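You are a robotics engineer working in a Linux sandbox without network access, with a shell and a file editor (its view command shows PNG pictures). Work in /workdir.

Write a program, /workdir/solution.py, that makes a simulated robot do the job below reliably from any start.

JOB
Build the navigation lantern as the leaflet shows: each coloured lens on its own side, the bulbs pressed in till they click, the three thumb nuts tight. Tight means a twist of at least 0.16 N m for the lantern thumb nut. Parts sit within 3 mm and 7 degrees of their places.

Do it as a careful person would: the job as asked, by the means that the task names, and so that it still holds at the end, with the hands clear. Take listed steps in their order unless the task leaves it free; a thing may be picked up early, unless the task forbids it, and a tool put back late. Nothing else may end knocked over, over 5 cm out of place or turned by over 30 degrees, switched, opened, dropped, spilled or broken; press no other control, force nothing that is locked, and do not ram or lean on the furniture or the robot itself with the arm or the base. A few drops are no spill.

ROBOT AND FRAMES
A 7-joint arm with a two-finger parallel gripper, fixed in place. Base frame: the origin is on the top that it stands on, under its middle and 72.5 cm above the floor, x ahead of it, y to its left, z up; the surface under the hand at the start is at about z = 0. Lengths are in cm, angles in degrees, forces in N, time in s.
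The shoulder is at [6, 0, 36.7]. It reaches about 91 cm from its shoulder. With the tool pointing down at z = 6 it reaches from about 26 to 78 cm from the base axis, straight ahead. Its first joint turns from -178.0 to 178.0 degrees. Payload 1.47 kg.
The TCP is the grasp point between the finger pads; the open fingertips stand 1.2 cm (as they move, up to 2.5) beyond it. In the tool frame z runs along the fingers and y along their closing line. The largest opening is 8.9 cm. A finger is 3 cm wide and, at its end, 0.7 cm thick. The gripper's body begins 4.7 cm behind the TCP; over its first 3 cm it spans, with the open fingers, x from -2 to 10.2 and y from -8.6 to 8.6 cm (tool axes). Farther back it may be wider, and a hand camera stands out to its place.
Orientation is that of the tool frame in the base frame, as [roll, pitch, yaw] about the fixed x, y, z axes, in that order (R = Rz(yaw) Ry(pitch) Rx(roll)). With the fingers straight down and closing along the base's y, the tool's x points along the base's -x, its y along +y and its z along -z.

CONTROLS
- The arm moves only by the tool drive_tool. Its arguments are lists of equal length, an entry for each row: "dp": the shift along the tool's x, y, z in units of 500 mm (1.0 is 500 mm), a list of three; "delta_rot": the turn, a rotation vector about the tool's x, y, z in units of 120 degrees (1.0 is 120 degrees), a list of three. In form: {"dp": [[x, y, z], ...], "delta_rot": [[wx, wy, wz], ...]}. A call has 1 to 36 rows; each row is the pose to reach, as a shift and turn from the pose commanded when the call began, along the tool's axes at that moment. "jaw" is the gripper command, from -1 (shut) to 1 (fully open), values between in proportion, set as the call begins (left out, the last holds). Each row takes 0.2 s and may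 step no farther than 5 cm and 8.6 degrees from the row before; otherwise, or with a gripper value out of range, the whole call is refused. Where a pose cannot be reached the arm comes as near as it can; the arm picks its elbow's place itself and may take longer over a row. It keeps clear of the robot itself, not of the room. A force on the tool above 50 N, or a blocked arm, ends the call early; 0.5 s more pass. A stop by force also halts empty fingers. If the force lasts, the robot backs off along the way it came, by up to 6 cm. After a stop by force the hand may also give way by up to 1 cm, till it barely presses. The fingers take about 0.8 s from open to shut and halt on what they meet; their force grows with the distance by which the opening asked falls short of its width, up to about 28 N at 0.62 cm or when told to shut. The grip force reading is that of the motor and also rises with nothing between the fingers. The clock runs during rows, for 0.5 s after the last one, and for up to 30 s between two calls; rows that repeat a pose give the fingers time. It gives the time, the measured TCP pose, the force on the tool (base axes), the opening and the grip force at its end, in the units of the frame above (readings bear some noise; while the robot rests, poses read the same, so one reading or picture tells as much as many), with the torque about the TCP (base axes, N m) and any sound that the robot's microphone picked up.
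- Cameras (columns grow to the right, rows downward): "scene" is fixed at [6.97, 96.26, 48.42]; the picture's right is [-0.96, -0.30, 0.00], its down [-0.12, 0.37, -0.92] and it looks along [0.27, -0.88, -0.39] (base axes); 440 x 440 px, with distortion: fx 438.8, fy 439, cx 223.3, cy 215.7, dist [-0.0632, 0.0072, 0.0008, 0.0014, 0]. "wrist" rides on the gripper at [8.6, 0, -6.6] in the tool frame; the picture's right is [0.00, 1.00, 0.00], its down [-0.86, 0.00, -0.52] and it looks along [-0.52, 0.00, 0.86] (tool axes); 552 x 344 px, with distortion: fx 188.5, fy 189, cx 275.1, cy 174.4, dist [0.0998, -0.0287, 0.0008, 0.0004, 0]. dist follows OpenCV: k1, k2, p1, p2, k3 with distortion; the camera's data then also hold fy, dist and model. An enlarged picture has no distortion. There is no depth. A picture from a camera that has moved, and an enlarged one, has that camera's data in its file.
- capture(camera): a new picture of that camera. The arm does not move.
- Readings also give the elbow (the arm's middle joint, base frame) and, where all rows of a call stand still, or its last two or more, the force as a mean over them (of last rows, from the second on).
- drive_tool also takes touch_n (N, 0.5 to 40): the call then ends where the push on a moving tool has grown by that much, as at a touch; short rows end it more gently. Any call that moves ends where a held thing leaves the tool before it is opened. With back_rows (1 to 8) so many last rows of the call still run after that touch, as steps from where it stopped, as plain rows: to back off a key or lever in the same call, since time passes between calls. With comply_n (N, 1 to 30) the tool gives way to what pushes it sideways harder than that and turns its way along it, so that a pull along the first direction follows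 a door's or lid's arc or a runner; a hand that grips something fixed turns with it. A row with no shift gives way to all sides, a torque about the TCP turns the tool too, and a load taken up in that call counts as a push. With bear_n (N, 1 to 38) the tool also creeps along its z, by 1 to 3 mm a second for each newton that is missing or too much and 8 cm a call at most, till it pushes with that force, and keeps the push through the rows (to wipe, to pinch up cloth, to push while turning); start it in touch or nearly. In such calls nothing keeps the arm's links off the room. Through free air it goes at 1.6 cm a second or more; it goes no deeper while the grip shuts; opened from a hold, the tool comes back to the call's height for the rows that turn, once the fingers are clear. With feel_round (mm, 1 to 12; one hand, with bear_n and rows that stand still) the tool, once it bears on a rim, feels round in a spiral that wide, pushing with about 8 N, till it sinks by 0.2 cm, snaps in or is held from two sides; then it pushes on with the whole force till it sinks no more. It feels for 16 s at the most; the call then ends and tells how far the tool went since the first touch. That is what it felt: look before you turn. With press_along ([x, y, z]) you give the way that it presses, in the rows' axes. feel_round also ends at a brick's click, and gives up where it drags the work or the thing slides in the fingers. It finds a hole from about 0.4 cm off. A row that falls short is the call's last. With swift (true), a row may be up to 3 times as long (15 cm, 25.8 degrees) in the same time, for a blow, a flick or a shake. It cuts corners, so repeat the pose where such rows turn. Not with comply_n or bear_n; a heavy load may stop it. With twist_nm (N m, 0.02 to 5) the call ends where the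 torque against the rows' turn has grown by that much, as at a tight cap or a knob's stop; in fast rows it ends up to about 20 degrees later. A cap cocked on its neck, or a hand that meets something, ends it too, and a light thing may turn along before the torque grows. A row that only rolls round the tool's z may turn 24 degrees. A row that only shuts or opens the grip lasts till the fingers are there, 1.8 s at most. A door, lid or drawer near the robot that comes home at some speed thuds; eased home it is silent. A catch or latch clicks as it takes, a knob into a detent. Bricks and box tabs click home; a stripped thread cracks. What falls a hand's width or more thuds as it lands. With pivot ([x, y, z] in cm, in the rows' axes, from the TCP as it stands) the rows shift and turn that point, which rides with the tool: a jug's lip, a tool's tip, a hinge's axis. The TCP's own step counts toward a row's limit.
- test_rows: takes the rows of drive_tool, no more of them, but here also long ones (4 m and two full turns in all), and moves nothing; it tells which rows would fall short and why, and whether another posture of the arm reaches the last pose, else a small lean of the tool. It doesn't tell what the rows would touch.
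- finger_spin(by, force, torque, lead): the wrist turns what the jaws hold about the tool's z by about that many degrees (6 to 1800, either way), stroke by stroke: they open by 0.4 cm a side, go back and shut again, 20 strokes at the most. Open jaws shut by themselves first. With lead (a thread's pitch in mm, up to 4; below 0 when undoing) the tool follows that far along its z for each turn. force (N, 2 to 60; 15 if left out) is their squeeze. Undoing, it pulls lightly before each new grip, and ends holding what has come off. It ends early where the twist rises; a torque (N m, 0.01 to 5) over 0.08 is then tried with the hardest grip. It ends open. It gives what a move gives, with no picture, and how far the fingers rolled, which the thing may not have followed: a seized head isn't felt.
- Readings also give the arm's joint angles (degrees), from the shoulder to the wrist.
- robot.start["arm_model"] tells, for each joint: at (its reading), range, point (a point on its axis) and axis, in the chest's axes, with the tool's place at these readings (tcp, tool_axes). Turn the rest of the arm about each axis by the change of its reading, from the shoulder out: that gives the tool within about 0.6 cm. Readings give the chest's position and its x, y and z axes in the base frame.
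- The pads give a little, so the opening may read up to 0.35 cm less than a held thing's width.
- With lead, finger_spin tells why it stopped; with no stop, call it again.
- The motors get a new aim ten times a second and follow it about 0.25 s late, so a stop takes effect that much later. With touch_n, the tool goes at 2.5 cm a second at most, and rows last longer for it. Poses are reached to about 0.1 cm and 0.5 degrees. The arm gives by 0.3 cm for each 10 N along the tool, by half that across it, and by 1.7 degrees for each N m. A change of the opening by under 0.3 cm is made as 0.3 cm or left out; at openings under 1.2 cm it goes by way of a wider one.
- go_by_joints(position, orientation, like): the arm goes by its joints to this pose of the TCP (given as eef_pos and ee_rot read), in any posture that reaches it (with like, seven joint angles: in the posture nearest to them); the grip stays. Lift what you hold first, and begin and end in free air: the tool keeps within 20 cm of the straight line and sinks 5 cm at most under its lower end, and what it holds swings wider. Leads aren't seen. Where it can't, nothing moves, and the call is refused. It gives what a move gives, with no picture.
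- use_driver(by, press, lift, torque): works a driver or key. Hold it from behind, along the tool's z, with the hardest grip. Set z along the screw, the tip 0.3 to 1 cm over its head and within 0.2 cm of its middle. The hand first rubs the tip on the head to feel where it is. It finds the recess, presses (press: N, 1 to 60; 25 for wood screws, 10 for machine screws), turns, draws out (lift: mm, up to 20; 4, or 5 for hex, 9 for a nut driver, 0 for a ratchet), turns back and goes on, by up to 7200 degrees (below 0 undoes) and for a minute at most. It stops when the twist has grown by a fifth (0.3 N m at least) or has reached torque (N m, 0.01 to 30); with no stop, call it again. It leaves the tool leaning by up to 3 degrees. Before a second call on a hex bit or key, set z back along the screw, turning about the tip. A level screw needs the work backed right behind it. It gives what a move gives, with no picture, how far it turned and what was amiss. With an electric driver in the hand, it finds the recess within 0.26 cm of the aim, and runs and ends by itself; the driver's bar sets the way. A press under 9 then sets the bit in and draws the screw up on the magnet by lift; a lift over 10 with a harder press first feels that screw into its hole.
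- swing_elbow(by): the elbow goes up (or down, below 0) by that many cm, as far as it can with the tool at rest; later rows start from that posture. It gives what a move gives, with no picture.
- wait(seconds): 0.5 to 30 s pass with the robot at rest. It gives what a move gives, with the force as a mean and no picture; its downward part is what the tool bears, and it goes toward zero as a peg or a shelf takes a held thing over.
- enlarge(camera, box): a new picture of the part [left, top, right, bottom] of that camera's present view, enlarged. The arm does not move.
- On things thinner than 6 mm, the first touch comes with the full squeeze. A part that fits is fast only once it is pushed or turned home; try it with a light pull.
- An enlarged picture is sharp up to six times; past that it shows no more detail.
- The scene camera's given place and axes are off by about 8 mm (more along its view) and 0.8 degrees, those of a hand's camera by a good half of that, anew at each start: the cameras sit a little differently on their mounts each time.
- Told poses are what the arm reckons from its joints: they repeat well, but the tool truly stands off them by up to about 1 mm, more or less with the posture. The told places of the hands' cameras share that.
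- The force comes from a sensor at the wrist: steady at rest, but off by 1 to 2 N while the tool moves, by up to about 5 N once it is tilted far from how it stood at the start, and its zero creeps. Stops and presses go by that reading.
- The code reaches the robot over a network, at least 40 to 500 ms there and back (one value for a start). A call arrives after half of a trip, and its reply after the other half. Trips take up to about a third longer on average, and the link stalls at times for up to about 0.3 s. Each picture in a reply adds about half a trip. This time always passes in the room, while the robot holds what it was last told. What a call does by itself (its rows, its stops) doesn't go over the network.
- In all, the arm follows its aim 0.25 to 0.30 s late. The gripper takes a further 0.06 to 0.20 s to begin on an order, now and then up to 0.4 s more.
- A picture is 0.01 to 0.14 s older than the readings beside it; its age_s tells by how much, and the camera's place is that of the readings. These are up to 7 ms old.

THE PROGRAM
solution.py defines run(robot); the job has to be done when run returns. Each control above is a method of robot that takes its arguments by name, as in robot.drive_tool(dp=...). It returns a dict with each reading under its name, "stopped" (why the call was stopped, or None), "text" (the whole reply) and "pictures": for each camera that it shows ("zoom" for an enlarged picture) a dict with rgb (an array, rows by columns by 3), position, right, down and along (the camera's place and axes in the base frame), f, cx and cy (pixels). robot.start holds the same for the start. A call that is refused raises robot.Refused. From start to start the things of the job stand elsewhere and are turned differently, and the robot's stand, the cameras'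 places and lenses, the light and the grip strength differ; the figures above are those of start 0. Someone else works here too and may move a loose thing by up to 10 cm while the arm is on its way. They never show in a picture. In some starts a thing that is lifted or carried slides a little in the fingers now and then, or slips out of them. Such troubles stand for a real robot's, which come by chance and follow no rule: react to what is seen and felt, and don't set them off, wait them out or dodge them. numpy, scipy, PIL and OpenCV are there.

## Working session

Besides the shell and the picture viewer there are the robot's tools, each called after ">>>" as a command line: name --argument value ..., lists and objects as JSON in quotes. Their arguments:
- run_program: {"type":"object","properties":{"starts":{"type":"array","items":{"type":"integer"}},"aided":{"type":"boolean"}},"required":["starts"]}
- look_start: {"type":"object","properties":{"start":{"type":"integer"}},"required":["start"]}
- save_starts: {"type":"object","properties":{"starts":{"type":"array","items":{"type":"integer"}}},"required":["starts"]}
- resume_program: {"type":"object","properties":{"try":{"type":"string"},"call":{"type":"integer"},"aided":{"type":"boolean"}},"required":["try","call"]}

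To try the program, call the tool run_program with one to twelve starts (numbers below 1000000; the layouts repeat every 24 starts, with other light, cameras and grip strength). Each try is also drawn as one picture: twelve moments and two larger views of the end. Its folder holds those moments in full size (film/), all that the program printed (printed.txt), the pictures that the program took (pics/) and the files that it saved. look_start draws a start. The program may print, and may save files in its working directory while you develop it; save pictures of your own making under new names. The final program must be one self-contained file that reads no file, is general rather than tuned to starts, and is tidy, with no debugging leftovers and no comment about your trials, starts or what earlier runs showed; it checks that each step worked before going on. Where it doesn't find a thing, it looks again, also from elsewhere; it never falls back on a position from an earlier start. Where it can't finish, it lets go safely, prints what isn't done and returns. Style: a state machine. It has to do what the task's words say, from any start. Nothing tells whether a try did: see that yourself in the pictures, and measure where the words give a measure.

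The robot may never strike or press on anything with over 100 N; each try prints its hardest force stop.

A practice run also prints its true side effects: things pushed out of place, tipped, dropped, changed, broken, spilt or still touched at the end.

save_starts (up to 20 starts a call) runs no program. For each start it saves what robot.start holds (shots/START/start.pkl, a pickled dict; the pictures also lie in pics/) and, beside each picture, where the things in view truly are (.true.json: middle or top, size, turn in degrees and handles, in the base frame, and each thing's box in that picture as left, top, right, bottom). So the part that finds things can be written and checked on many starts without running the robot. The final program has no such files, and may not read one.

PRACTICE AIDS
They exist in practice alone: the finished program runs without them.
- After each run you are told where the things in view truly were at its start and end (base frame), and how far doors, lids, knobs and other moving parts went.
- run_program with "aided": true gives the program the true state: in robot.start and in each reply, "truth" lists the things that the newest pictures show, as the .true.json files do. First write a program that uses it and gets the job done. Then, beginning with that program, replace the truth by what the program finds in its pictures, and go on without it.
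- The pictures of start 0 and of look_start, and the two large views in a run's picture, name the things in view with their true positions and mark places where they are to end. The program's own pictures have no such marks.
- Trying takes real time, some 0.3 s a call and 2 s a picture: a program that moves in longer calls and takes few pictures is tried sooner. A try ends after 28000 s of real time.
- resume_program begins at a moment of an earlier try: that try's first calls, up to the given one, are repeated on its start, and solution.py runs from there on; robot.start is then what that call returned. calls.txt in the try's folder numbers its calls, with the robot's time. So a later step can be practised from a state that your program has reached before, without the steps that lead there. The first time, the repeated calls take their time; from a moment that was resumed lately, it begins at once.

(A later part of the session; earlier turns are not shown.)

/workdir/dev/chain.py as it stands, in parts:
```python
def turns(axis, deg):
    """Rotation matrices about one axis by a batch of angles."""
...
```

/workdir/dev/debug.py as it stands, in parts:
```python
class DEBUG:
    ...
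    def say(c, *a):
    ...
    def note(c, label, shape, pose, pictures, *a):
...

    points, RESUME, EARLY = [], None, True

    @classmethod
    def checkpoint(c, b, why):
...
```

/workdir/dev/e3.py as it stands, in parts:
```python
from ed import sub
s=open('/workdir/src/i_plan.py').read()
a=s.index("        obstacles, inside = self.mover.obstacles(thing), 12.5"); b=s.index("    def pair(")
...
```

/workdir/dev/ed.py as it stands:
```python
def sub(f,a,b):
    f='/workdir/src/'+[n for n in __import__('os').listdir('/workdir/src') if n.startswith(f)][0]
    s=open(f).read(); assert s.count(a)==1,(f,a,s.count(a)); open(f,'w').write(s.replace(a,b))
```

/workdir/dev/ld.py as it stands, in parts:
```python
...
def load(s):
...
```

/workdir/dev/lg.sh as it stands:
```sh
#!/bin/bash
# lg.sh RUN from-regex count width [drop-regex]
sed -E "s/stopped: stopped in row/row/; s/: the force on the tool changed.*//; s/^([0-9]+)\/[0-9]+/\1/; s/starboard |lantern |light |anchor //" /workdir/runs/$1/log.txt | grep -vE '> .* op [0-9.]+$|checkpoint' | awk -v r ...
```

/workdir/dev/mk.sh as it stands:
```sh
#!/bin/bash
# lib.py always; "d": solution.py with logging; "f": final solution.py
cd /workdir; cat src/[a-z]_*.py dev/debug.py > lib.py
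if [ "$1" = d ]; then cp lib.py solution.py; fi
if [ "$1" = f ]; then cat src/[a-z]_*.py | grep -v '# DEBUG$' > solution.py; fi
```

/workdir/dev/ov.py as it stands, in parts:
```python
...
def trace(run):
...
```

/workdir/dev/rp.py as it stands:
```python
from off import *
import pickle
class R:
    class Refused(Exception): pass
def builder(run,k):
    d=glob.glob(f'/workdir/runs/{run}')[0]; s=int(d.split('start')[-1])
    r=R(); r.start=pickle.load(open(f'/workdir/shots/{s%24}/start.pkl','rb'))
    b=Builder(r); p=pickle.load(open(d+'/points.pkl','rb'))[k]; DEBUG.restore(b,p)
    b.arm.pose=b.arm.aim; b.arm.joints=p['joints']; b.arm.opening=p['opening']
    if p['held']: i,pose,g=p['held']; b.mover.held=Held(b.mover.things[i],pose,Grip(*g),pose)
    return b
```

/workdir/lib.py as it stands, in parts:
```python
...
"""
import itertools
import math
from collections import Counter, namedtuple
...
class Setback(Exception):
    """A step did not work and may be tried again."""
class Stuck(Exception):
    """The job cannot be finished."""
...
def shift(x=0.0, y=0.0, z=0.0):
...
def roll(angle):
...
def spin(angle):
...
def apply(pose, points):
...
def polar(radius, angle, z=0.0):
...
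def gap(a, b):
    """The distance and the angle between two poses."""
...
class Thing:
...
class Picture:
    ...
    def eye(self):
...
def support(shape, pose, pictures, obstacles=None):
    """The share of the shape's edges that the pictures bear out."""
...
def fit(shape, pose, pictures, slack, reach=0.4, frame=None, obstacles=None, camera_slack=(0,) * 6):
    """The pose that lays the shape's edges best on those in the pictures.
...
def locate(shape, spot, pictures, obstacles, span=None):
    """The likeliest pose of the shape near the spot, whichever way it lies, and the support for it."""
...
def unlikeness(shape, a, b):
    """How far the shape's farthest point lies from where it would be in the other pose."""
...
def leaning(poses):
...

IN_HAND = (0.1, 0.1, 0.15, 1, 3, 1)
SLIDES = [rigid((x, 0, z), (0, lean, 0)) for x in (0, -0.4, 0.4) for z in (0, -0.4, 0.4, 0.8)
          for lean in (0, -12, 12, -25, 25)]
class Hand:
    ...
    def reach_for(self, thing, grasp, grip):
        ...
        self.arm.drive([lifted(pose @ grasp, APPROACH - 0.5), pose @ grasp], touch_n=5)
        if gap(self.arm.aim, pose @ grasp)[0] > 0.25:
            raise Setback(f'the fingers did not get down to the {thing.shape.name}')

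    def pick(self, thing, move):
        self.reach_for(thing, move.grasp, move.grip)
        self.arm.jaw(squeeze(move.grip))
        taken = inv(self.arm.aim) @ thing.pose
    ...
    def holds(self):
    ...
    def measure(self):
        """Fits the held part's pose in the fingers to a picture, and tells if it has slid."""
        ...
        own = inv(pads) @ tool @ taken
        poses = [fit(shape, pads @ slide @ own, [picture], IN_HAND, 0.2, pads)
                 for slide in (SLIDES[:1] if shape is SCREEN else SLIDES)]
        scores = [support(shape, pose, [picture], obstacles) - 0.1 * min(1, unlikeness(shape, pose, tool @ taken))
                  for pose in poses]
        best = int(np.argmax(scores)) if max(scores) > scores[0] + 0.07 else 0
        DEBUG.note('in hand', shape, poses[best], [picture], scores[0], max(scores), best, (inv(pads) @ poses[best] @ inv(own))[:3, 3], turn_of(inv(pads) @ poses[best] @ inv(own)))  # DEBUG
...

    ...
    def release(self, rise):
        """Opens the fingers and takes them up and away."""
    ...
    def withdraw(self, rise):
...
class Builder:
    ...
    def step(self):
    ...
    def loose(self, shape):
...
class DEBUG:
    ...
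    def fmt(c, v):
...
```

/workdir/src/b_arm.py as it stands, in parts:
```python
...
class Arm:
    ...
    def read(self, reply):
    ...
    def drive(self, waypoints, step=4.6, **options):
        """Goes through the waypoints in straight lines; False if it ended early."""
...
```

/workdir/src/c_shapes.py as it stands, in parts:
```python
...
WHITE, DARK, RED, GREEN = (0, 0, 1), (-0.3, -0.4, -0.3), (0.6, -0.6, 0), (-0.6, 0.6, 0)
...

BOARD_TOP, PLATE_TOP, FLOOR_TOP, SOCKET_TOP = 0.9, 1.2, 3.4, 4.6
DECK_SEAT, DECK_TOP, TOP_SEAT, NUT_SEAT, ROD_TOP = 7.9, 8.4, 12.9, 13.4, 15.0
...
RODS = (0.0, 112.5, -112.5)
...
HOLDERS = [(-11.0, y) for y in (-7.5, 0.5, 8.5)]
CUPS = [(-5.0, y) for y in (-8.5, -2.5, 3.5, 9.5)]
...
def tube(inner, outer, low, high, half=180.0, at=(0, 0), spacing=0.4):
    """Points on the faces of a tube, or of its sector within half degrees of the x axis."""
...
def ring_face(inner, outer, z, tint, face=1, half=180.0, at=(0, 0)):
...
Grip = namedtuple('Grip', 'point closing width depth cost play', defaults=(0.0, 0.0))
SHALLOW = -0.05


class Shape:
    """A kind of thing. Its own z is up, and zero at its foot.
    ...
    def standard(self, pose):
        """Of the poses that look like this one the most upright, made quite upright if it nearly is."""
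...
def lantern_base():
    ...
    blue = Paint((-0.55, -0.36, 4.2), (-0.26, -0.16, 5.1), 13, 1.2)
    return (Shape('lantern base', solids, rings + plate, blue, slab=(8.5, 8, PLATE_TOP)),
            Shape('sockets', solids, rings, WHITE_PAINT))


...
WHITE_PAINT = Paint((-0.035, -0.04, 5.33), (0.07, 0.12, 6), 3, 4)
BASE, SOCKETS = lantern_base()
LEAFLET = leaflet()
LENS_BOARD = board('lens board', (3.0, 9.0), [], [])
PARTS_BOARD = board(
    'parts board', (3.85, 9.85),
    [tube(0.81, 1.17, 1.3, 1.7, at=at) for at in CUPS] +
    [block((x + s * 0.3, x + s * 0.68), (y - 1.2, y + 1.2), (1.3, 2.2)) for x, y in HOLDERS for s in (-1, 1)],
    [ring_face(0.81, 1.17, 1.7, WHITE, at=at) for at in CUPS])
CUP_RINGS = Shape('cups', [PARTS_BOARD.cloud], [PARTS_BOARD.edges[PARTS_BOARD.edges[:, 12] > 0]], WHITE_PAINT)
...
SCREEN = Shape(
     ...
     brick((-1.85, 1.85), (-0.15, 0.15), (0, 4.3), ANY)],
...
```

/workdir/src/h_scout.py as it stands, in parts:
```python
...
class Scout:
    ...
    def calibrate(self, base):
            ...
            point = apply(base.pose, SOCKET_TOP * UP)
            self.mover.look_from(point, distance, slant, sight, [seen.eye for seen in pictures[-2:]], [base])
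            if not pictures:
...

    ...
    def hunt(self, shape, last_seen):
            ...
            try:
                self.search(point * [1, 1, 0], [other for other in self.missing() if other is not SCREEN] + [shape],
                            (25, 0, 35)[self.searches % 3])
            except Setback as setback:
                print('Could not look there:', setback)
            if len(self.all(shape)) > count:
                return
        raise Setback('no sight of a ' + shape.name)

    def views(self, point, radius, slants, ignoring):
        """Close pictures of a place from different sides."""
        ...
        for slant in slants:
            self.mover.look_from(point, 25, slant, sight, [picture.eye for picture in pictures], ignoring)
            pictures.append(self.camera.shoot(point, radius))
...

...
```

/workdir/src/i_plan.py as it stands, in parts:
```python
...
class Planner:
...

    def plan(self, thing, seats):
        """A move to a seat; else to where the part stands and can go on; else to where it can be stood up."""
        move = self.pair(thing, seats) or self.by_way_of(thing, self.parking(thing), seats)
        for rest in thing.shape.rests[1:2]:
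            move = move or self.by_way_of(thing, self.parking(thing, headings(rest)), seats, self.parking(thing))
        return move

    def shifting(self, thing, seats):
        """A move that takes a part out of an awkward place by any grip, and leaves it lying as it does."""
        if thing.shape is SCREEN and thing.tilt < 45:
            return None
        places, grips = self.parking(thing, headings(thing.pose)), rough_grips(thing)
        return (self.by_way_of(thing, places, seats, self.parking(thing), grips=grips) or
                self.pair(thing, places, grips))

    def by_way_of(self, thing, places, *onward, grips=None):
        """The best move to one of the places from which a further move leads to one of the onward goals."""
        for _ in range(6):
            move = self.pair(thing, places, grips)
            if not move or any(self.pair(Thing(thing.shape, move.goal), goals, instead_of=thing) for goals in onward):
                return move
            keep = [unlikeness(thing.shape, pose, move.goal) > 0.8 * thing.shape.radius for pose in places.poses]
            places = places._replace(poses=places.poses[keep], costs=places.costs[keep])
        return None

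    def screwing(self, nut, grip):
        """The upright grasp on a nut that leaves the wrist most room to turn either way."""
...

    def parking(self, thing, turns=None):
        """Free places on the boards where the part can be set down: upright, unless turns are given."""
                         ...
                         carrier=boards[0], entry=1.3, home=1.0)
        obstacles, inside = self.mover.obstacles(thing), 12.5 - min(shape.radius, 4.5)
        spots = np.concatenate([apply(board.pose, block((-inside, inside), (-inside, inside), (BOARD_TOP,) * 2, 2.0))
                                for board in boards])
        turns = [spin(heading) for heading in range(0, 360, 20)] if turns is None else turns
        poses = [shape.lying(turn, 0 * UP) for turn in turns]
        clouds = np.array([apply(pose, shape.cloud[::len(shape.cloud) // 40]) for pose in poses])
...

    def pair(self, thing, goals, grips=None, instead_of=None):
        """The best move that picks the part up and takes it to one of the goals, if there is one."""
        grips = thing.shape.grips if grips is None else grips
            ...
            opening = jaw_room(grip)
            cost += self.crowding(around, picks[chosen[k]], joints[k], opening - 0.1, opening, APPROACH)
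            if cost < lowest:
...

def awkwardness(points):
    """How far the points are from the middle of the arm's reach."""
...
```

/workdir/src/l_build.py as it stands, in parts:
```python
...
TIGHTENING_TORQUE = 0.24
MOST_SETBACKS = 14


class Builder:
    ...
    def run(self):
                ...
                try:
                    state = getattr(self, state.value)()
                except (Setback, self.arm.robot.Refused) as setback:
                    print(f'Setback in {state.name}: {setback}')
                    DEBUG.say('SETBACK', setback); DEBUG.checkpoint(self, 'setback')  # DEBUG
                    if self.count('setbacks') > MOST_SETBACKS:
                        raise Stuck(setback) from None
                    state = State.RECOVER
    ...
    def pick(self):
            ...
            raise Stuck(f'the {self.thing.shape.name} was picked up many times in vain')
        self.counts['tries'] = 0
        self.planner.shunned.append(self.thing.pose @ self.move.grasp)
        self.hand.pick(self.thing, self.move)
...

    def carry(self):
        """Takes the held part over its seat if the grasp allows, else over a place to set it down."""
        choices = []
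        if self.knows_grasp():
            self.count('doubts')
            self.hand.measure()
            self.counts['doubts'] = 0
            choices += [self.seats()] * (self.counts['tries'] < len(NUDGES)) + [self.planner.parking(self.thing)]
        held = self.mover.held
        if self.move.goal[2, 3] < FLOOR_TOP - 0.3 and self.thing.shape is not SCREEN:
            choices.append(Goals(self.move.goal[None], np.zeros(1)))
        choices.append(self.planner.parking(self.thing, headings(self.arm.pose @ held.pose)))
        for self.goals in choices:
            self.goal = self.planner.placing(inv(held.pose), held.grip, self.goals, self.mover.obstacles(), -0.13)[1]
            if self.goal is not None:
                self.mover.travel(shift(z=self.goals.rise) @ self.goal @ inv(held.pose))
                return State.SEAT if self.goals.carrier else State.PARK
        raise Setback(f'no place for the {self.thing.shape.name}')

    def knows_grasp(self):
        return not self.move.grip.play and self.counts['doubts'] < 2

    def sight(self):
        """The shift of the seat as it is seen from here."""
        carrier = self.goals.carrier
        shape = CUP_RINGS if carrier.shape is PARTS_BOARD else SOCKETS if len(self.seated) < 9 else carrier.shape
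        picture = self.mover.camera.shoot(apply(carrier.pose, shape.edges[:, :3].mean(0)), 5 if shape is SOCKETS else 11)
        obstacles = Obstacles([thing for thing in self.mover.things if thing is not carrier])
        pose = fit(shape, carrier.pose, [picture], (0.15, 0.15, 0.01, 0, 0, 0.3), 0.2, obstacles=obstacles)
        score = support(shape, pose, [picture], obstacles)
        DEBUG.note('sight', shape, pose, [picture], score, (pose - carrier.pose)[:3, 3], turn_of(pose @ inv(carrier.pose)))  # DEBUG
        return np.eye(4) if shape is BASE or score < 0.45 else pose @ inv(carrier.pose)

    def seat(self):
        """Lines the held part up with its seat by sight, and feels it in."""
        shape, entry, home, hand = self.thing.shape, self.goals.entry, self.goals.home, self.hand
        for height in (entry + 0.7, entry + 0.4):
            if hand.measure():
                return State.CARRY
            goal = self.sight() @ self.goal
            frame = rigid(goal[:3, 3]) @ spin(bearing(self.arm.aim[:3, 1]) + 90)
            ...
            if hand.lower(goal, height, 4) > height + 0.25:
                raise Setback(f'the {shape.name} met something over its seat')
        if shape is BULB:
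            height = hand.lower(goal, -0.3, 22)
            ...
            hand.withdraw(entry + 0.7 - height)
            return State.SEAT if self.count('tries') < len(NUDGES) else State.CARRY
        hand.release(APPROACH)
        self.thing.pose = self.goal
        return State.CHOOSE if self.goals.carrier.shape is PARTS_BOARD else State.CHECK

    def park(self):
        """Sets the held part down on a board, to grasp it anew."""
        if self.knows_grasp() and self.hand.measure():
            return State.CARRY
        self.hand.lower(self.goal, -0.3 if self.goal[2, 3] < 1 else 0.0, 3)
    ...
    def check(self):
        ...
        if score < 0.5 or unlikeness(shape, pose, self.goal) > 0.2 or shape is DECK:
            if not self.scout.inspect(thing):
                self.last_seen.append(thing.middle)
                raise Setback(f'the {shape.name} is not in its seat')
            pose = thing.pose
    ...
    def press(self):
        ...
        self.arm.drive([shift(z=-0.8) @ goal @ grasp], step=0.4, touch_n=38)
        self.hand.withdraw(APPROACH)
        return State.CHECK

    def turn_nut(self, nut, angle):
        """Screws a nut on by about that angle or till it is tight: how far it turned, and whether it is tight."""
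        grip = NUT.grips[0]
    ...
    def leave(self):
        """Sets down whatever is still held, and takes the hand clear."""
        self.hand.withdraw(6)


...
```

```bash
cd /workdir; python3 - <<'E'
import re,glob,collections,numpy as np
d=collections.defaultdict(list)
for f in glob.glob('runs/02[2-6]*/log.txt'):
    n=0;step=0
    for l in open(f):
        m=re.search(r'== \w+ (\d+)',l)
        if m: step=int(m[1])
        m=re.search(r'#\d+ sight (.*?) \(.*?\) ([\d.]+)',l)
        if m: d[m[1],step].append(float(m[2]))
for k,v in sorted(d.items(),key=lambda i:i[0][1]): print(k,len(v),np.percentile(v,[0,5,25,50,90]).round(2))
E
dev/lg.sh 026_start20 '#110 in hand' 2000 140 'in hand|sight|== CARRY|== SEAT' | awk '{print}' | sed -n '1,6p'; dev/lg.sh 026_start20 '#37[0-9] ' 40 140 'sight'
```

```text
('sockets', 0) 46 [0.34 0.65 0.69 0.89 0.94]
('sockets', 1) 38 [0.4  0.41 0.47 0.78 0.92]
('sockets', 2) 32 [0.4  0.43 0.5  0.69 0.9 ]
('sockets', 3) 36 [0.41 0.41 0.47 0.52 0.54]
('cups', 3) 99 [0.8  0.81 0.82 0.85 0.93]
('sockets', 4) 24 [0.2  0.31 0.32 0.38 0.45]
('cups', 4) 55 [0.77 0.8  0.86 0.87 0.89]
('cups', 5) 26 [0.74 0.75 0.76 0.78 0.81]
('sockets', 5) 24 [0.13 0.17 0.24 0.28 0.47]
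('sockets', 6) 949 [0.13 0.18 0.27 0.3  0.4 ]
('sockets', 7) 23 [0.   0.06 0.1  0.19 0.29]
('sockets', 8) 97 [0.01 0.03 0.06 0.09 0.4 ]
('lantern base', 9) 26 [0.07 0.08 0.13 0.14 0.26]
('middle deck', 10) 16 [0.71 0.73 0.77 0.8  0.84]
('middle deck', 11) 16 [0.31 0.45 0.57 0.63 0.77]
('lantern base', 12) 16 [0.02 0.02 0.08 0.12 0.24]
('lantern base', 13) 10 [0.12 0.12 0.14 0.14 0.4 ]
('lantern base', 14) 8 [0.   0.   0.   0.07 0.27]
('lantern base', 15) 12 [0.13 0.13 0.13 0.18 0.32]
574 travel True [-81 -30 34 161 11 46 95] [-49 -25 0 160 -11 47 112]
583 lower to 1.30 with 4 at 1.32 [0 0.2 0.1]
600 lower to 1.30 with 4 at 1.29 [-0.1 0.3 0.3]
616 lower to 1.30 with 4 at 1.26 [-0.2 0.3 0.1]
632    > [23.1 -23.7 9.78] F [-0.9 0.2 1.3] op 0.65 row 4
632 lower to 1.30 with 4 at 1.35 [-0.9 0.2 1.3]
1277 #370 in hand green lens (24.73 -28.62 4.41|h118.5 t7.2) 0.65 0.68 0 [-0.01 -0.02 0.01] [-0.2 0.58 0.44]
1282 == SEAT 6
1282 #371 in hand green lens (26.30 -28.03 16.73|h120.4 t6.8) 0.66 0.66 0 [-0.06 -0.05 -0.06] [0.59 -6.67 -0.58]
1282 == CARRY 6
1282 #372 in hand green lens (26.33 -28.03 16.75|h120.5 t7.1) 0.74 0.74 0 [0.01 0 0] [-0.03 -0.26 -0.18]
1286 == SEAT 6
1286 #373 in hand green lens (25.57 -28.35 16.57|h118.2 t0.2) 0.72 0.72 0 [-0.1 0.03 -0.05] [-0.04 -0.03 1.06]
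1294 lower to 1.30 with 4 at 1.32 [-0.6 -0.3 -0.4]
1294 #375 in hand green lens (24.90 -28.49 4.51|h119.5 t6.7) 0.56 0.61 0 [0.06 0.05 0.04] [-0.63 6.7 0.47]
1294 == CARRY 6
1294 #376 in hand green lens (24.80 -28.56 4.50|h118.6 t7.4) 0.65 0.66 0 [-0.01 -0.04 0.01] [-0.22 0.69 0.89]
1299 == SEAT 6
1299 #377 in hand green lens (26.31 -28.08 16.72|h120.9 t7.3) 0.65 0.65 0 [-0.05 -0.04 -0.05] [0.7 -6.72 -0.6]
1299 == CARRY 6
1299 #378 in hand green lens (26.33 -28.07 16.73|h120.9 t7.5) 0.73 0.73 0 [0.01 -0.01 0] [-0.1 -0.24 -0.08]
1303 == SEAT 6
1303 #379 in hand green lens (25.56 -28.33 16.58|h118.0 t0.2) 0.69 0.69 0 [-0.11 0.03 -0.06] [-0.05 0.11 1.14]
1310 lower to 1.30 with 4 at 1.33 [-0.7 -0.2 -0.7]
1310 #381 in hand green lens (27.16 -27.47 4.90|h120.0 t29.8) 0.54 0.62 58 [0.27 0.11 0.76] [-0.05 -30 -0.66]
1310 == CARRY 6
1310 #382 in hand green lens (27.27 -27.38 4.70|h119.9 t29.5) 0.55 0.65 20 [-0.19 0.04 0.2] [0.25 0.33 0.12]
1318 == PARK 6
1318 #383 in hand green lens (23.96 -46.29 5.87|h163.0 t7.4) 0.45 0.77 26 [-0.49 -0.2 -0.61] [1.33 -7.04 -2.5]
1318 == CARRY 6
1318 #384 in hand green lens (23.92 -46.27 5.88|h163.7 t6.7) 0.92 0.92 0 [0.02 0.01 0] [0.35 0.69 -0.73]
1325 travel True [-136 49 49 135 -18 -12 -46] [-80 28 0 124 105 26 -136]
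1325 == PARK 6
1325 #385 in hand green lens (23.11 -48.14 5.42|h-119.8 t0.9) 0.91 0.91 0 [0.06 -0.04 0.03] [0.58 1.09 -0.51]
1328    > [19.3 -52.3 7.54] F [-1.7 0.2 -1.9] op 0.60 row 10
1328 lower to -0.30 with 3 at 0.63 [-1.7 0.2 -1.9]
1331 == CHOOSE 6
1338 #386 inspect green lens (24.65 -54.60 7.14|h149.6 t84.4) 0.49
1338 == PICK 6
1348 travel True [-130 64 42 90 12 62 7] [-98 54 0 87 50 76 -13]
1348 #387 last look green lens (24.67 -54.54 7.21|h147.8 t84.9) 0.32 [0.02 0.06 0.07]
1348 SETBACK the green lens is not where it was
1348 == RECOVER 6
1351 == CHOOSE 6
1355 travel True [-108 34 40 100 -26 55 17] [-74 28 0 101 0 51 1]
1360 #388 inspect green lens (20.45 -58.03 7.26|h73.7 t85.8) 0.63
```

```bash
cd /workdir/dev; cat > e1x.py <<'E'
from ed import sub
old = open('/workdir/src/i_plan.py').read()
a, b = old.index('    def plan(self, thing, seats):'), old.index('    def screwing(self')
sub('i_', old[a:b], '''    def plan(self, thing, seats):
        """A move to a seat; else to where the part stands and can go on; else to where it can be stood up."""
        return (self.pair(thing, seats) or self.by_way_of(thing, self.standing(thing), seats) or
                self.by_way_of(thing, self.lying(thing), seats, self.standing(thing)))

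    def shifting(self, thing, seats):
        """A move that takes a part out of an awkward place by any grip, if need be brushing what is beside it."""
        if thing.shape is SCREEN:
            places, grips = self.parking(thing, headings(SCREEN.rests[1])), None
        else:
            places, grips = self.parking(thing, headings(thing.pose)), rough_grips(thing)
        return (self.by_way_of(thing, places, seats, self.standing(thing), grips=grips) or
                self.pair(thing, places, grips) or self.pair(thing, places, grips, least=-0.4))

    def by_way_of(self, thing, places, *onward, grips=None):
        """The best move to one of the places from which a further move leads to one of the onward goals."""
        for _ in range(6):
            move = self.pair(thing, places, grips)
            if not move or any(self.pair(Thing(thing.shape, move.goal), goals, instead_of=thing) for goals in onward):
                return move
            keep = [unlikeness(thing.shape, pose, move.goal) > 0.8 * thing.shape.radius for pose in places.poses]
            places = places._replace(poses=places.poses[keep], costs=places.costs[keep])
        return None

''')
old = open('/workdir/src/i_plan.py').read()
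a, b = old.index('    def parking(self'), old.index("        obstacles, inside = self.mover.obstacles(thing)")
sub('i_', old[a:b], '''    def standing(self, thing):
        """Places where the part can stand upright: for a screen, the free holders."""
        if thing.shape is not SCREEN:
            return self.parking(thing, [spin(heading) for heading in range(0, 360, 20)])
        board = self.scout.all(PARTS_BOARD)[0]
        poses = [board.pose @ shift(x, y, BOARD_TOP) @ spin(90) @ alike for x, y in self.vacant(HOLDERS, thing)
                 for alike in SCREEN.alike]
        return ranked(poses)._replace(carrier=board, entry=1.3, home=1.0)

    def lying(self, thing):
        """Places where the part can lie on its side: for a screen, across free cups, which bare its edges."""
        if thing.shape is not SCREEN:
            return self.parking(thing, [turn for rest in thing.shape.rests[1:2] for turn in headings(rest)])
        board = self.scout.all(PARTS_BOARD)[0]
        return ranked([SCREEN.lying(turn, apply(board.pose, (x, y, CUP_TOP))) @ alike
                       for x, y in self.vacant(CUPS, thing) for turn in headings(SCREEN.rests[1])
                       for alike in SCREEN.alike[:2]])

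    def vacant(self, berths, thing):
        """The berths on the parts board that no other part is near, and that this one is not in already."""
        board = self.scout.all(PARTS_BOARD)[0]
        taken = [(apply(inv(board.pose), other.middle)[:2], 3 if other is not thing else 0.5 * (not self.mover.held))
                 for other in self.scout.all(*STOCK)]
        return [berth for berth in berths if all(norm(berth - spot) >= apart for spot, apart in taken)]

    def parking(self, thing, turns):
        """Free places on the boards where the part can be set down in one of these turns."""
        shape, boards = thing.shape, self.scout.all(PARTS_BOARD) + self.scout.all(LENS_BOARD)
        if not turns:
            return ranked([])
''')
sub('i_', '''        turns = [spin(heading) for heading in range(0, 360, 20)] if turns is None else turns
''', '')
sub('i_', '''    def pair(self, thing, goals, grips=None, instead_of=None):
''', '''    def pair(self, thing, goals, grips=None, instead_of=None, least=0.0):
''')
sub('i_', "opening - 0.1, opening, APPROACH)", "opening - 0.1, opening, APPROACH, least)")
sub('i_', '''def awkwardness(points):''', '''def ranked(poses):
    """Goals for these poses, the handier the better."""
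    poses = np.reshape(poses, (-1, 4, 4))
    return Goals(poses, awkwardness(poses[:, :3, 3]))


def awkwardness(points):''')
sub('c_', "BOARD_TOP, PLATE_TOP, FLOOR_TOP, SOCKET_TOP = 0.9, 1.2, 3.4, 4.6", "BOARD_TOP, CUP_TOP, PLATE_TOP, FLOOR_TOP, SOCKET_TOP = 0.9, 1.7, 1.2, 3.4, 4.6")
sub('c_', "[tube(0.81, 1.17, 1.3, 1.7, at=at) for at in CUPS]", "[tube(0.81, 1.17, 1.3, CUP_TOP, at=at) for at in CUPS]")
sub('c_', "[ring_face(0.81, 1.17, 1.7, WHITE, at=at) for at in CUPS]", "[ring_face(0.81, 1.17, CUP_TOP, WHITE, at=at) for at in CUPS]")
sub('c_', "SHALLOW = -0.05\n", "SHALLOW = -0.05  # the depth of a grip for which the tips feel their way down to what the part lies on\n")
sub('c_', '''            Shape('sockets', solids, rings, WHITE_PAINT))''', '''            Shape('sockets', solids, rings, WHITE_PAINT), Shape('plate', solids, plate, blue, slab=slab))''')
sub('c_', "    return (Shape('lantern base', solids, rings + plate, blue, slab=(8.5, 8, PLATE_TOP)),", "    slab = (8.5, 8, PLATE_TOP)\n    return (Shape('lantern base', solids, rings + plate, blue, slab=slab),")
sub('c_', "BASE, SOCKETS = lantern_base()", "BASE, SOCKETS, PLATE = lantern_base()")
# ---- scout
sub('h_', '''    def views(self, point''', '''    def follow(self, base, riders):
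        """Looks whether the base has been moved, and if so moves it in the mind, with the parts that ride on it."""
        point = base.pose[:3, 3]
        pictures = self.views(point, 22, (0, 25), self.things, 36)
        known = support(PLATE, fit(PLATE, base.pose, pictures, SNUG, 0.1), pictures)
        score, pose = locate(PLATE, point, pictures, None, 11)
        DEBUG.note('follow', PLATE, pose, pictures, score, known)  # DEBUG
        if score > max(known + 0.1, 0.4):
            pose = min((pose, pose @ spin(180)), key=lambda other: gap(other, base.pose)[1])
            change = shift(z=-pose[2, 3]) @ pose @ inv(base.pose)
            for thing in [base] + riders:
                thing.pose = change @ thing.pose

    def views(self, point''')
sub('h_', "def views(self, point, radius, slants, ignoring):", "def views(self, point, radius, slants, ignoring, distance=25):")
sub('h_', "self.mover.look_from(point, 25, slant, sight,", "self.mover.look_from(point, distance, slant, sight,")
# ---- hand
sub('k_', '''        if gap(self.arm.aim, pose @ grasp)[0] > 0.25:
            raise Setback(f'the fingers did not get down to the {thing.shape.name}')
''', '''        if gap(self.arm.aim, pose @ grasp)[0] > 0.25:
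            raise Setback(f'the fingers did not get down to the {thing.shape.name}')
        if grip.depth == SHALLOW:
            self.arm.drive([lifted(self.arm.aim, -0.5)], step=0.12, touch_n=2)
            self.arm.drive([lifted(self.arm.aim, 0.12)])
''')
sub('k_', '''IN_HAND = (0.1, 0.1, 0.15, 1, 3, 1)
''', '''IN_HAND, BY_THE_WALL = (0.1, 0.1, 0.15, 1, 3, 1), (0.05, 0.06, 0.05, 0.6, 0.7, 0.7)
''')
sub('k_', '''        poses = [fit(shape, pads @ slide @ own, [picture], IN_HAND, 0.2, pads)
                 for slide in (SLIDES[:1] if shape is SCREEN else SLIDES)]
''', '''        edge_on = grip.width < 1
        poses = [fit(shape, tool @ taken, [picture], BY_THE_WALL if edge_on else IN_HAND, 0.2, pads)]
        poses += [fit(shape, pads @ slide @ own, [picture], IN_HAND, 0.2, pads)
                  for slide in (SLIDES[:1] if shape is SCREEN and edge_on else SLIDES)]
''')
sub('k_', "if max(scores) > scores[0] + 0.07 else 0", "if max(scores) > scores[0] + 0.05 else 0")
# ---- builder
sub('l_', "MOST_SETBACKS = 14\n", "MOST_SETBACKS, MOST_STATES = 16, 160\n")
sub('l_', '''                try:
                    state = getattr(self, state.value)()
''', '''                DEBUG.watch()  # DEBUG
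                if self.count('states') > MOST_STATES:
                    raise Stuck('a step makes no headway')
                try:
                    state = getattr(self, state.value)()
''')
sub('l_', '''                    print(f'Setback in {state.name}: {setback}')
                    DEBUG.say('SETBACK', setback); DEBUG.checkpoint(self, 'setback')  # DEBUG
''', '''                    DEBUG.say('SETBACK', setback); DEBUG.checkpoint(self, 'setback')  # DEBUG
                    self.counts['misfits'] += state in (State.SEAT, State.CHECK)
''')
sub('l_', "        self.counts['tries'] = 0\n", "        self.counts['tries'] = self.counts['slides'] = 0\n")
old = open('/workdir/src/l_build.py').read()
a, b = old.index('    def carry(self):'), old.index('    def sight(self')
sub('l_', old[a:b], '''    def carry(self):
        """Takes the held part over its seat if the grasp allows, else over a place to set it down."""
        if self.knows_grasp():
            self.count('doubts')
            self.hand.measure()
            self.counts['doubts'] = 0
        self.take_over(self.places())
        return State.SEAT if self.goals.carrier else State.PARK

    def places(self):
        """Where the held part may go, best first."""
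        if self.knows_grasp():
            if self.counts['tries'] < len(NUDGES):
                yield self.seats()
            if self.counts['tries'] < 2 * len(NUDGES):
                yield self.planner.standing(self.thing)
        if self.move.goal[2, 3] < FLOOR_TOP - 0.3 and self.thing.shape is not SCREEN:
            yield ranked([self.move.goal])
        yield self.planner.lying(self.thing)
        yield self.any_place()

    def any_place(self):
        return self.planner.parking(self.thing, headings(self.arm.pose @ self.mover.held.pose))

    def take_over(self, choices):
        """Takes the held part over the best goal of the first choice that has one in reach."""
        held = self.mover.held
        for self.goals in choices:
            self.goal = self.planner.placing(inv(held.pose), held.grip, self.goals, self.mover.obstacles(), -0.13)[1]
            if self.goal is not None:
                return self.mover.travel(shift(z=self.goals.rise) @ self.goal @ inv(held.pose))
        raise Setback(f'no place for the {self.thing.shape.name}')

    def knows_grasp(self):
        return not self.move.grip.play and self.counts['doubts'] < 2

    def has_slid(self):
        """Whether the part has slid in the fingers, so that its way must be planned anew."""
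        return self.knows_grasp() and self.hand.measure() and self.count('slides') < 4

''')
sub('l_', '''        return np.eye(4) if shape is BASE or score < 0.45''', '''        if score < 0.15 and len(self.seated) < 3:
            raise Setback('the sockets are not where they were')
        return np.eye(4) if shape is BASE or score < 0.45''')
sub('l_', '''            if hand.measure():
                return State.CARRY
            goal = self.sight()''', '''            if self.has_slid():
                return State.CARRY
            goal = self.sight()''')
sub('l_', '''                raise Setback(f'the {shape.name} met something over its seat')
''', '''                self.planner.shunned.append(self.arm.aim)
                self.counts['tries'] += len(NUDGES) // 2 + 1
                raise Setback(f'the {shape.name} met something over its seat')
''')
sub('l_', "return State.SEAT if self.count('tries') < len(NUDGES) else State.CARRY", "return State.SEAT if self.count('tries') % len(NUDGES) else State.CARRY")
sub('l_', "        if self.knows_grasp() and self.hand.measure():\n", "        if self.has_slid():\n")
sub('l_', '''            if not self.scout.inspect(thing):
                self.last_seen.append(thing.middle)
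                raise Setback(f'the {shape.name} is not in its seat')''', '''            thing.pose = self.goal
            if not self.scout.inspect(thing, trust=0.05 * (shape not in (DECK, NUT))):
                self.last_seen.append(thing.middle)
                raise Setback(f'the {shape.name} is not in its seat')''')
sub('l_', '''            self.hand.withdraw(APPROACH)
        return State.CARRY if self.mover.held''', '''            self.hand.withdraw(APPROACH)
        if self.counts['misfits'] > (2 if self.seated else 0):
            self.counts['misfits'] = 0
            self.scout.follow(self.scout.all(BASE)[0], self.seated)
        return State.CARRY if self.mover.held''')
sub('l_', '''        self.hand.withdraw(6)
''', '''        if self.hand.holds():
            with contextlib.suppress(Setback):
                self.take_over([self.any_place()])
            self.arm.drive([shift(z=-self.arm.aim[2, 3]) @ self.arm.aim], step=0.5, touch_n=3)
            self.hand.release(APPROACH)
        self.hand.withdraw(6)
''')
sub('a_', "import itertools\n", "import contextlib\nimport itertools\n")
sub('h_', '''            try:
                self.search(point * [1, 1, 0], [other for other in self.missing() if other is not SCREEN] + [shape],
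                            (25, 0, 35)[self.searches % 3])
            except Setback as setback:
                print('Could not look there:', setback)
''', '''            with contextlib.suppress(Setback):
                self.search(point * [1, 1, 0], [other for other in self.missing() if other is not SCREEN] + [shape],
                            (25, 0, 35)[self.searches % 3])
''')
E
python e1x.py; python - <<'E'
s=open('debug.py').read()
s=s.replace("    points, RESUME, EARLY = [], None, True\n","""    points, RESUME, EARLY, CAP = [], None, False, 5400

    @classmethod
    def watch(c):
        if c.time.time() - c.t0 > c.CAP:
            raise Stuck('real time cap')
""")
open('debug.py','w').write(s)
E
sed -i 's/pl.parking(/pl.standing(/' pl.py; ./mk.sh; grep -n "parking\|standing" ../src/*.py | cut -c1-150
```

```text
../src/i_plan.py:70:        return (self.pair(thing, seats) or self.by_way_of(thing, self.standing(thing), seats) or
../src/i_plan.py:71:                self.by_way_of(thing, self.lying(thing), seats, self.standing(thing)))
../src/i_plan.py:76:            places, grips = self.parking(thing, headings(SCREEN.rests[1])), None
../src/i_plan.py:78:            places, grips = self.parking(thing, headings(thing.pose)), rough_grips(thing)
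../src/i_plan.py:79:        return (self.by_way_of(thing, places, seats, self.standing(thing), grips=grips) or
../src/i_plan.py:105:    def standing(self, thing):
../src/i_plan.py:108:            return self.parking(thing, [spin(heading) for heading in range(0, 360, 20)])
../src/i_plan.py:117:            return self.parking(thing, [turn for rest in thing.shape.rests[1:2] for turn in headings(rest)])
../src/i_plan.py:130:    def parking(self, thing, turns):
../src/l_build.py:133:                yield self.planner.standing(self.thing)
../src/l_build.py:140:        return self.planner.parking(self.thing, headings(self.arm.pose @ self.mover.held.pose))
```

```bash
cd /workdir/dev; grep -n "checkpoint" ../runs/026_start16/log.txt | sed -n '6,14p' | tr '\n' ' '; cat > t4.py <<'E'
from rp import *
def chain(b,th):
    goals=b.seats(); pl=b.planner; print('start',DEBUG.fmt(th.pose))
    for k in range(5):
        t=time.time(); m=pl.plan(th,goals); tag='plan'
        if not m: m=pl.shifting(th,goals); tag='shift'
        if not m: print(' none',time.time()-t); return
        print(' ',tag,'w',round(m.grip.width,2),'d',m.grip.depth,'lean %.0f>%.0f'%(leaning(th.pose@m.grasp),leaning(m.goal@m.grasp)),DEBUG.fmt(m.goal),'%.1fs'%(time.time()-t))
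        th.pose=th.shape.standard(m.goal)
        if any(np.allclose(m.goal,g) for g in goals.poses): return
b=builder('026_start11',18); chain(b,b.mover.things[-1])
for k in (8,10,20):
    b=builder('026_start16',k); l=b.loose(SCREEN)
    if l: chain(b,l[0])
b=builder('026_start16',10); th=b.loose(SCREEN)[0]
for x,y,z,h in ((15,-40,0,20),(22.5,-34.8,0.9,70),(40,-14.4,0,10),(23,-43,0.9,0)):
    th.pose=SCREEN.lying(spin(h)@roll(90),np.array([x,y,z])); chain(b,th)
E
OMP_NUM_THREADS=1 python t4.py
```

```text
115:289/566 checkpoint 5 134:326/624 checkpoint 6 141:349/649 checkpoint 7 144:352/651 checkpoint 8 164:385/698 checkpoint 9 184:436/762 checkpoint 10 197:478/820 checkpoint 11 204:528/1009 checkpoint 12 207:530/1013 checkpoint 13 start (56.15 -67.20 0.79|h91.5 t86.7)
  shift w 3.88 d 0.55 lean 41>41 (42.20 -15.51 1.62|h91.5 t86.7) 11.1s
  plan w 1.6 d 0.6 lean 47>40 (38.33 -15.60 0.94|h0.0 t0.0) 2.7s
  plan w 1.6 d 0.6 lean 0>0 (29.35 -35.35 8.52|h-32.3 t0.0) 1.3s
start (20.28 -46.71 0.51|h90.7 t3.9)
  plan w 3.7 d 0.7 lean 37>50 (27.73 -49.33 1.89|h-150.0 t90.0) 23.1s
  plan w 3.7 d 0.7 lean 0>0 (27.72 -37.33 1.89|h-150.0 t90.0) 26.2s
  plan w 3.7 d 0.7 lean 0>0 (27.71 -31.33 1.89|h-150.0 t90.0) 26.3s
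  plan w 3.7 d 0.7 lean 0>0 (27.72 -37.33 1.89|h-150.0 t90.0) 25.8s
  plan w 3.7 d 0.7 lean 0>0 (27.71 -31.33 1.89|h-150.0 t90.0) 26.1s
start (23.63 15.63 1.02|h99.8 t89.4)
  plan w 4.3 d -0.05 lean 4>0 (28.51 -34.25 1.87|h-60.0 t90.0) 2.8s
  plan w 3.7 d 0.7 lean 0>0 (27.72 -37.18 1.87|h-150.0 t90.0) 38.0s
  plan w 3.7 d 0.7 lean 0>0 (27.72 -37.18 1.87|h-150.0 t90.0) 31.5s
  plan w 3.7 d 0.7 lean 0>0 (27.72 -37.18 1.87|h-150.0 t90.0) 32.4s
  plan w 3.7 d 0.7 lean 0>0 (27.72 -37.18 1.87|h-150.0 t90.0) 32.4sTraceback (most recent call last):
  File "/workdir/dev/t4.py", line 15, in <module>
    b=builder('026_start16',10); th=b.loose(SCREEN)[0]
                                    ~~~~~~~~~~~~~~~^^^
IndexError: list index out of range
```

```bash
cd /workdir/dev; cat > t4b.py <<'E'
from rp import *
b=builder('026_start16',20); th=b.loose(SCREEN)[0]; pl=b.planner; goals=b.seats()
print(len(b.seated),b.step.shape.name)
m=pl.plan(th,goals); th.pose=SCREEN.standard(m.goal)
st=pl.standing(th); t=time.time(); m=pl.pair(th,st); print(len(st.poses),time.time()-t,m and (m.grip.width,leaning(th.pose@m.grasp),leaning(m.goal@m.grasp),DEBUG.fmt(m.goal)))
for pose in st.poses:
    t=time.time(); m=pl.pair(Thing(SCREEN,pose),goals,instead_of=th); print(DEBUG.fmt(pose),m and m.grip.width,round(time.time()-t,1))
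E
OMP_NUM_THREADS=1 python t4b.py
```

```text
5 light screen
12 1.295630693435669 (3.7, np.float64(40.00000000013656), np.float64(50.00000000009615), '(20.69 -46.34 0.92|h-89.8 t0.0)')
(20.69 -46.34 0.92|h90.2 t0.0) None 7.9
(20.69 -46.34 0.92|h-89.8 t0.0) None 7.8
(20.69 -46.34 5.22|h90.2 t180.0) None 7.7
(20.69 -46.34 5.22|h-89.8 t180.0) None 7.9
(20.66 -38.34 0.92|h90.2 t0.0) None 8.3
(20.66 -38.34 0.92|h-89.8 t0.0) None 8.4
(20.66 -38.34 5.22|h90.2 t180.0) None 8.5
(20.66 -38.34 5.22|h-89.8 t180.0) None 8.3
(20.63 -30.35 0.92|h90.2 t0.0) None 8.2
(20.63 -30.35 0.92|h-89.8 t0.0) None 7.7
(20.63 -30.35 5.22|h90.2 t180.0) None 7.5
(20.63 -30.35 5.22|h-89.8 t180.0) None 7.9
```

```bash
cd /workdir; for s in 1 13 23; do grep -B3 "met something" runs/026_start$s/log.txt | grep -vE "checkpoint|^--|SETBACK|sight" | head -4 | cut -c1-260; done; cat dev/t2.py; sed -n '1,3p' runs/026_start1/calls.txt | cut -c1-300
```

```text
908/1528    > [42.6 -27.9 10.1] F [-2.4 -0.2 -0.6] op 0.64 stopped: stopped in row 1: the force on the tool changed by  stopped in row 1: the force on the tool changed by as much a
908/1528 lower to 1.00 with 4 at 1.34 [-2.4 -0.2 -0.6]
949/1611    > [42.6 -27.9 10.1] F [-1.7 0.1 -0.7] op 0.64 stopped: stopped in row 1: the force on the tool changed by  stopped in row 1: the force on the tool changed by as much a
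949/1611 lower to 1.00 with 4 at 1.33 [-1.7 0.1 -0.7]
675/1140    > [26.3 -10.2 9.88] F [2.1 0.7 0.8] op 0.64 stopped: stopped in row 1: the force on the tool changed by  stopped in row 1: the force on the tool changed by as much a
675/1140 lower to 1.00 with 4 at 1.25 [2.1 0.7 0.8]
618/1097    > [27.4 -30.4 10.4] F [-0.1 1.2 0] op 0.63 stopped: stopped in row 1: the force on the tool changed by  stopped in row 1: the force on the tool changed by as much a
618/1097 lower to 1.00 with 4 at 1.31 [-0.1 1.2 0]
from rp import *
from ov import trace,note
def boxes(ob,pose,op):
    low,high,m=hand_boxes(op,op); p=apply(inv(pose),ob.cloud); o=np.maximum(low[:,None]-p,p-high[:,None]); d=norm(np.maximum(o,0),axis=2)+np.minimum(o.max(2),0)
    k=np.argsort(d.min(1))[:3]; return [(int(i),d[i].min().round(2),p[d[i].argmin()].round(1).tolist()) for i in k]
if __name__=='__main__':
  for run,n in (('026_start1',186),('026_start13',158),('026_start23',None)):
    P=pickle.load(open(f'/workdir/runs/{run}/points.pkl','rb'))
    k=[i for i,p in enumerate(P) if p['why']=='setback' and p['held'] and len(p['seated'])==6][0]
    b=builder(run,k); print(run,DEBUG.fmt(b.arm.aim),boxes(b.mover.obstacles(),b.arm.aim,0.64), DEBUG.fmt(inv(b.scout.all(BASE)[0].pose)@b.arm.aim@b.mover.held.pose))
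1 1.3 s drive_tool
2 3.8 s go_by_joints
3 4.0 s enlarge
```

```bash
cd /workdir/dev; cat > t8.py <<'E'
from rp import *
# rod tips in the tool frame: at the contacts, and at the lowest poses that were reached without contact
import re
from ov import trace
for run in ('026_start1','026_start13','026_start23'):
    P=pickle.load(open(f'/workdir/runs/{run}/points.pkl','rb'))
    k=[i for i,p in enumerate(P) if p['why']=='setback' and p['held'] and len(p['seated'])==6][0]
    b=builder(run,k); B=b.scout.all(BASE)[0].pose
    print(run,'lean %.0f'%leaning(b.arm.aim),apply(inv(b.arm.aim)@B,polar(5.4,RODS,15)).round(2).tolist())
pts=[]
for d in sorted(glob.glob('/workdir/runs/026_*')+glob.glob('/workdir/runs/02[2-5]_*')):
    if not os.path.exists(d+'/points.pkl'): continue
    P=pickle.load(open(d+'/points.pkl','rb'))
    for p,q in zip(P,P[1:]):
        if len(q['seated'])>len(p['seated']) and len(q['seated'])<=12:
            B=[pose for n,pose in q['things'] if n=='lantern base'][0]
            tr=None; aim=lifted(q['aim'],-4.5)
            if aim[2,3]>14: continue
            for x in apply(inv(aim)@B,polar(5.4,RODS,15)):
                if x[2]<-4.3 and abs(x[1])<6.3 and abs(x[0])<4.6: pts.append((round(x[0],1),round(abs(x[1]),1),round(x[2],1),len(q['seated'])))
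for p in sorted(set(pts),key=lambda p:abs(p[0]))[:45]: print(tuple(map(float,p)),end=' ')
E
OMP_NUM_THREADS=1 python t8.py
```

```text
026_start1 lean 11 [[3.12, -2.2, -5.63], [-0.4, -10.45, -5.12], [-5.71, -2.08, -3.96]]
026_start13 lean 11 [[2.99, -2.46, -5.81], [-0.71, -10.61, -5.16], [-5.82, -2.11, -4.08]]
026_start23 lean 2 [[4.92, -2.22, -4.48], [1.38, -10.47, -4.55], [-4.06, -2.1, -4.78]]
(2.8, 2.4, -6.9, 9.0) (2.9, 2.3, -7.0, 9.0) (-3.0, 0.1, -6.6, 6.0) (-3.0, 2.2, -8.0, 1.0) (-3.0, 0.0, -5.8, 5.0) (3.0, 2.4, -6.9, 7.0) (3.1, 5.1, -7.2, 4.0) (3.1, 4.9, -7.2, 4.0) (-3.1, 0.0, -6.5, 4.0) (-3.1, 0.0, -6.6, 6.0) (-3.2, 2.0, -8.1, 2.0) (-3.2, 0.0, -5.3, 4.0) (3.3, 5.0, -7.0, 4.0) (3.3, 5.1, -7.0, 4.0) (3.3, 3.2, -7.0, 8.0) (3.3, 4.9, -7.0, 4.0) (-3.4, 0.0, -6.0, 6.0) (-3.4, 0.1, -5.9, 5.0) (3.4, 5.1, -7.1, 5.0) (3.4, 5.0, -6.9, 6.0) (3.4, 3.3, -7.2, 8.0) (-3.4, 0.0, -5.8, 6.0) (-3.4, 0.0, -6.0, 5.0) (-3.4, 0.1, -6.0, 5.0) (3.4, 4.9, -7.2, 6.0) (3.4, 5.0, -7.2, 6.0) (3.4, 5.0, -7.1, 4.0) (-3.5, 2.6, -7.5, 1.0) (-3.5, 0.1, -5.9, 4.0) (-3.5, 0.0, -5.8, 4.0) (-3.5, 0.0, -5.9, 6.0) (-3.5, 2.6, -7.6, 3.0) (-3.5, 0.1, -5.9, 5.0) (3.5, 2.5, -7.9, 1.0) (3.5, 3.2, -7.1, 8.0) (3.6, 5.0, -6.9, 5.0) (3.6, 2.5, -7.6, 1.0) (-3.6, 1.2, -7.8, 3.0) (3.6, 2.6, -7.5, 3.0) (-3.6, 1.0, -6.0, 9.0) (3.7, 4.9, -6.7, 4.0) (3.7, 5.0, -6.7, 4.0) (3.7, 2.2, -7.4, 1.0) (3.7, 2.7, -7.0, 3.0) (-3.7, 2.3, -7.7, 3.0) 
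```

```bash
cd /workdir; dev/lg.sh 026_start1 '#156 in hand' 16 170; dev/lg.sh 026_start1 '#222 in hand' 24 170 'sight|=='; cd dev;  cat > t9.py <<'E'
from ov import *
ims=[]
for run,k in [a.split(':') for a in sys.argv[1:]]:
    tr=trace(run); label,shape,pose,pics=note(tr,int(k)); p=pics[0]; im=p.rgb.copy()
    h,w=im.shape[:2]; ims.append((255*(cv2.resize(im,(round(w*420/h),420))/255.)**0.7).astype(np.uint8))
cv2.imwrite('/workdir/pics/v.png',np.hstack(ims)[...,::-1])
E
OMP_NUM_THREADS=1 python t9.py 026_start1:160 026_start1:161
```

```text
856 #156 in hand green lens (38.76 -24.20 16.44|h-47.4 t0.7) 0.67 0.67 0 [-0.03 -0.1 -0.03] [1.03 -1.76 -0.46]
856 #157 sight sockets (38.74 -24.25 -0.03|h7.4 t0.0) 0.43 [-0.04 -0.02 0] [0 0 0.05]
863 lower to 1.30 with 4 at 1.30 [-0.6 0.9 -1.3]
863 #158 in hand green lens (38.92 -24.25 4.61|h-49.2 t2.2) 0.76 0.76 0 [-0.04 0 -0.04] [0.74 0.69 -0.12]
863 #159 sight sockets (38.74 -24.25 -0.03|h7.3 t0.0) 0.20 [-0.04 -0.02 0] [0 0 0.04]
865 lower to 1.00 with 4 at 1.06 [-1.2 0.6 0.7]
866    > [42.5 -28 9.57] F [-1.7 -0.4 0.2] op 0.64 row 3
866 lower to -0.15 with 3 at 0.79 [-1.7 -0.4 0.2]
867 == SEAT 6
867 #160 in hand green lens (38.72 -24.19 4.64|h-48.9 t0.6) 0.77 0.77 0 [-0.05 0.01 -0.05] [0.7 0.28 -0.17]
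867 #161 sight sockets (38.71 -24.25 -0.04|h7.3 t0.0) 0.16 [-0.07 -0.01 0] [0 0 0.01]
869 lower to 1.30 with 4 at 1.30 [-1.1 0.5 -0.4]
869 #162 in hand green lens (38.87 -24.18 4.64|h-48.9 t0.6) 0.76 0.76 0 [-0.04 0.01 -0.04] [0.84 0.85 -0.18]
869 #163 sight sockets (38.73 -24.26 -0.04|h7.3 t0.0) 0.18 [-0.05 -0.03 0] [0 0 0.01]
871 lower to 1.00 with 4 at 1.10 [-1.2 -1 -0.3]
872    > [42.5 -28 9.8] F [-1.4 0.2 -0.4] op 0.64 row 2
1006 #222 in hand green lens (30.58 -0.90 5.65|h-99.5 t1.9) 0.70 0.70 0 [-0.14 -0.04 -0.05] [1.7 -0.96 0.9]
1011 #223 in hand green lens (38.68 -24.19 16.45|h-48.0 t0.8) 0.70 0.70 0 [0.08 -0.06 0.02] [-0.22 -0.57 -0.99]
1018 lower to 1.30 with 4 at 1.33 [-1 0.4 -1]
1018 #225 in hand green lens (39.05 -24.32 4.64|h-49.5 t2.1) 0.71 0.74 0 [0.06 0.03 0] [-0.71 1.59 -0.41]
1020 lower to 1.00 with 4 at 1.02 [-1 0 -0.4]
1021    > [42.5 -28 9.41] F [-1.4 -0.2 -0.4] op 0.64 row 3
1021 lower to -0.15 with 3 at 0.62 [-1.4 -0.2 -0.4]
1022 #227 in hand green lens (38.81 -24.17 4.72|h-48.7 t0.2) 0.73 0.74 0 [0.07 0.04 0.01] [-0.54 1.66 -0.61]
1024 lower to 1.30 with 4 at 1.30 [-0.9 0.7 -0.5]
1024 #229 in hand green lens (38.77 -24.20 4.63|h-48.8 t0.3) 0.72 0.74 0 [0.06 0.03 0] [-0.68 1.47 -0.55]
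1026 lower to 1.00 with 4 at 1.07 [-1.6 -0.9 -0.5]
1027    > [42.6 -28 9.72] F [-3 0 -0.6] op 0.64 row 3
1027 lower to -0.15 with 3 at 0.98 [-3 0 -0.6]
1028 #231 in hand green lens (38.88 -24.09 4.64|h-49.0 t0.8) 0.75 0.76 0 [0.07 0.04 0.01] [-0.48 2.07 -0.51]
1030 lower to 1.30 with 4 at 1.34 [-0.9 0.4 -0.8]
1030 #233 in hand green lens (38.80 -24.31 4.68|h-48.6 t0.5) 0.68 0.71 0 [0.1 0.05 0.03] [-0.23 2.25 -0.97]
1030 #234 in hand green lens (38.78 -24.35 4.69|h-48.2 t0.7) 0.74 0.74 0 [0.02 0.03 -0.01] [0.13 -0.05 -0.5]
1036 #235 in hand green lens (38.56 -24.16 16.49|h-48.9 t2.1) 0.68 0.68 0 [0.02 -0.07 0] [0.28 -2 -0.55]
1043 lower to 1.30 with 4 at 1.31 [-0.9 0.3 -0.3]
1043 #237 in hand green lens (38.96 -24.33 4.66|h-48.9 t2.3) 0.73 0.73 0 [0.03 0.03 -0.01] [0.12 0.47 -0.43]
1045 lower to 1.00 with 4 at 1.04 [-1.2 0 -0.2]
1046    > [42.4 -28.1 9.49] F [-0.6 0.2 -0.6] op 0.64 row 3
1046 lower to -0.15 with 3 at 0.69 [-0.6 0.2 -0.6]
1047 #239 in hand green lens (38.65 -24.32 4.69|h-48.7 t0.5) 0.73 0.73 0 [0.01 0.03 -0.02] [0.31 -0.04 -0.69]
```

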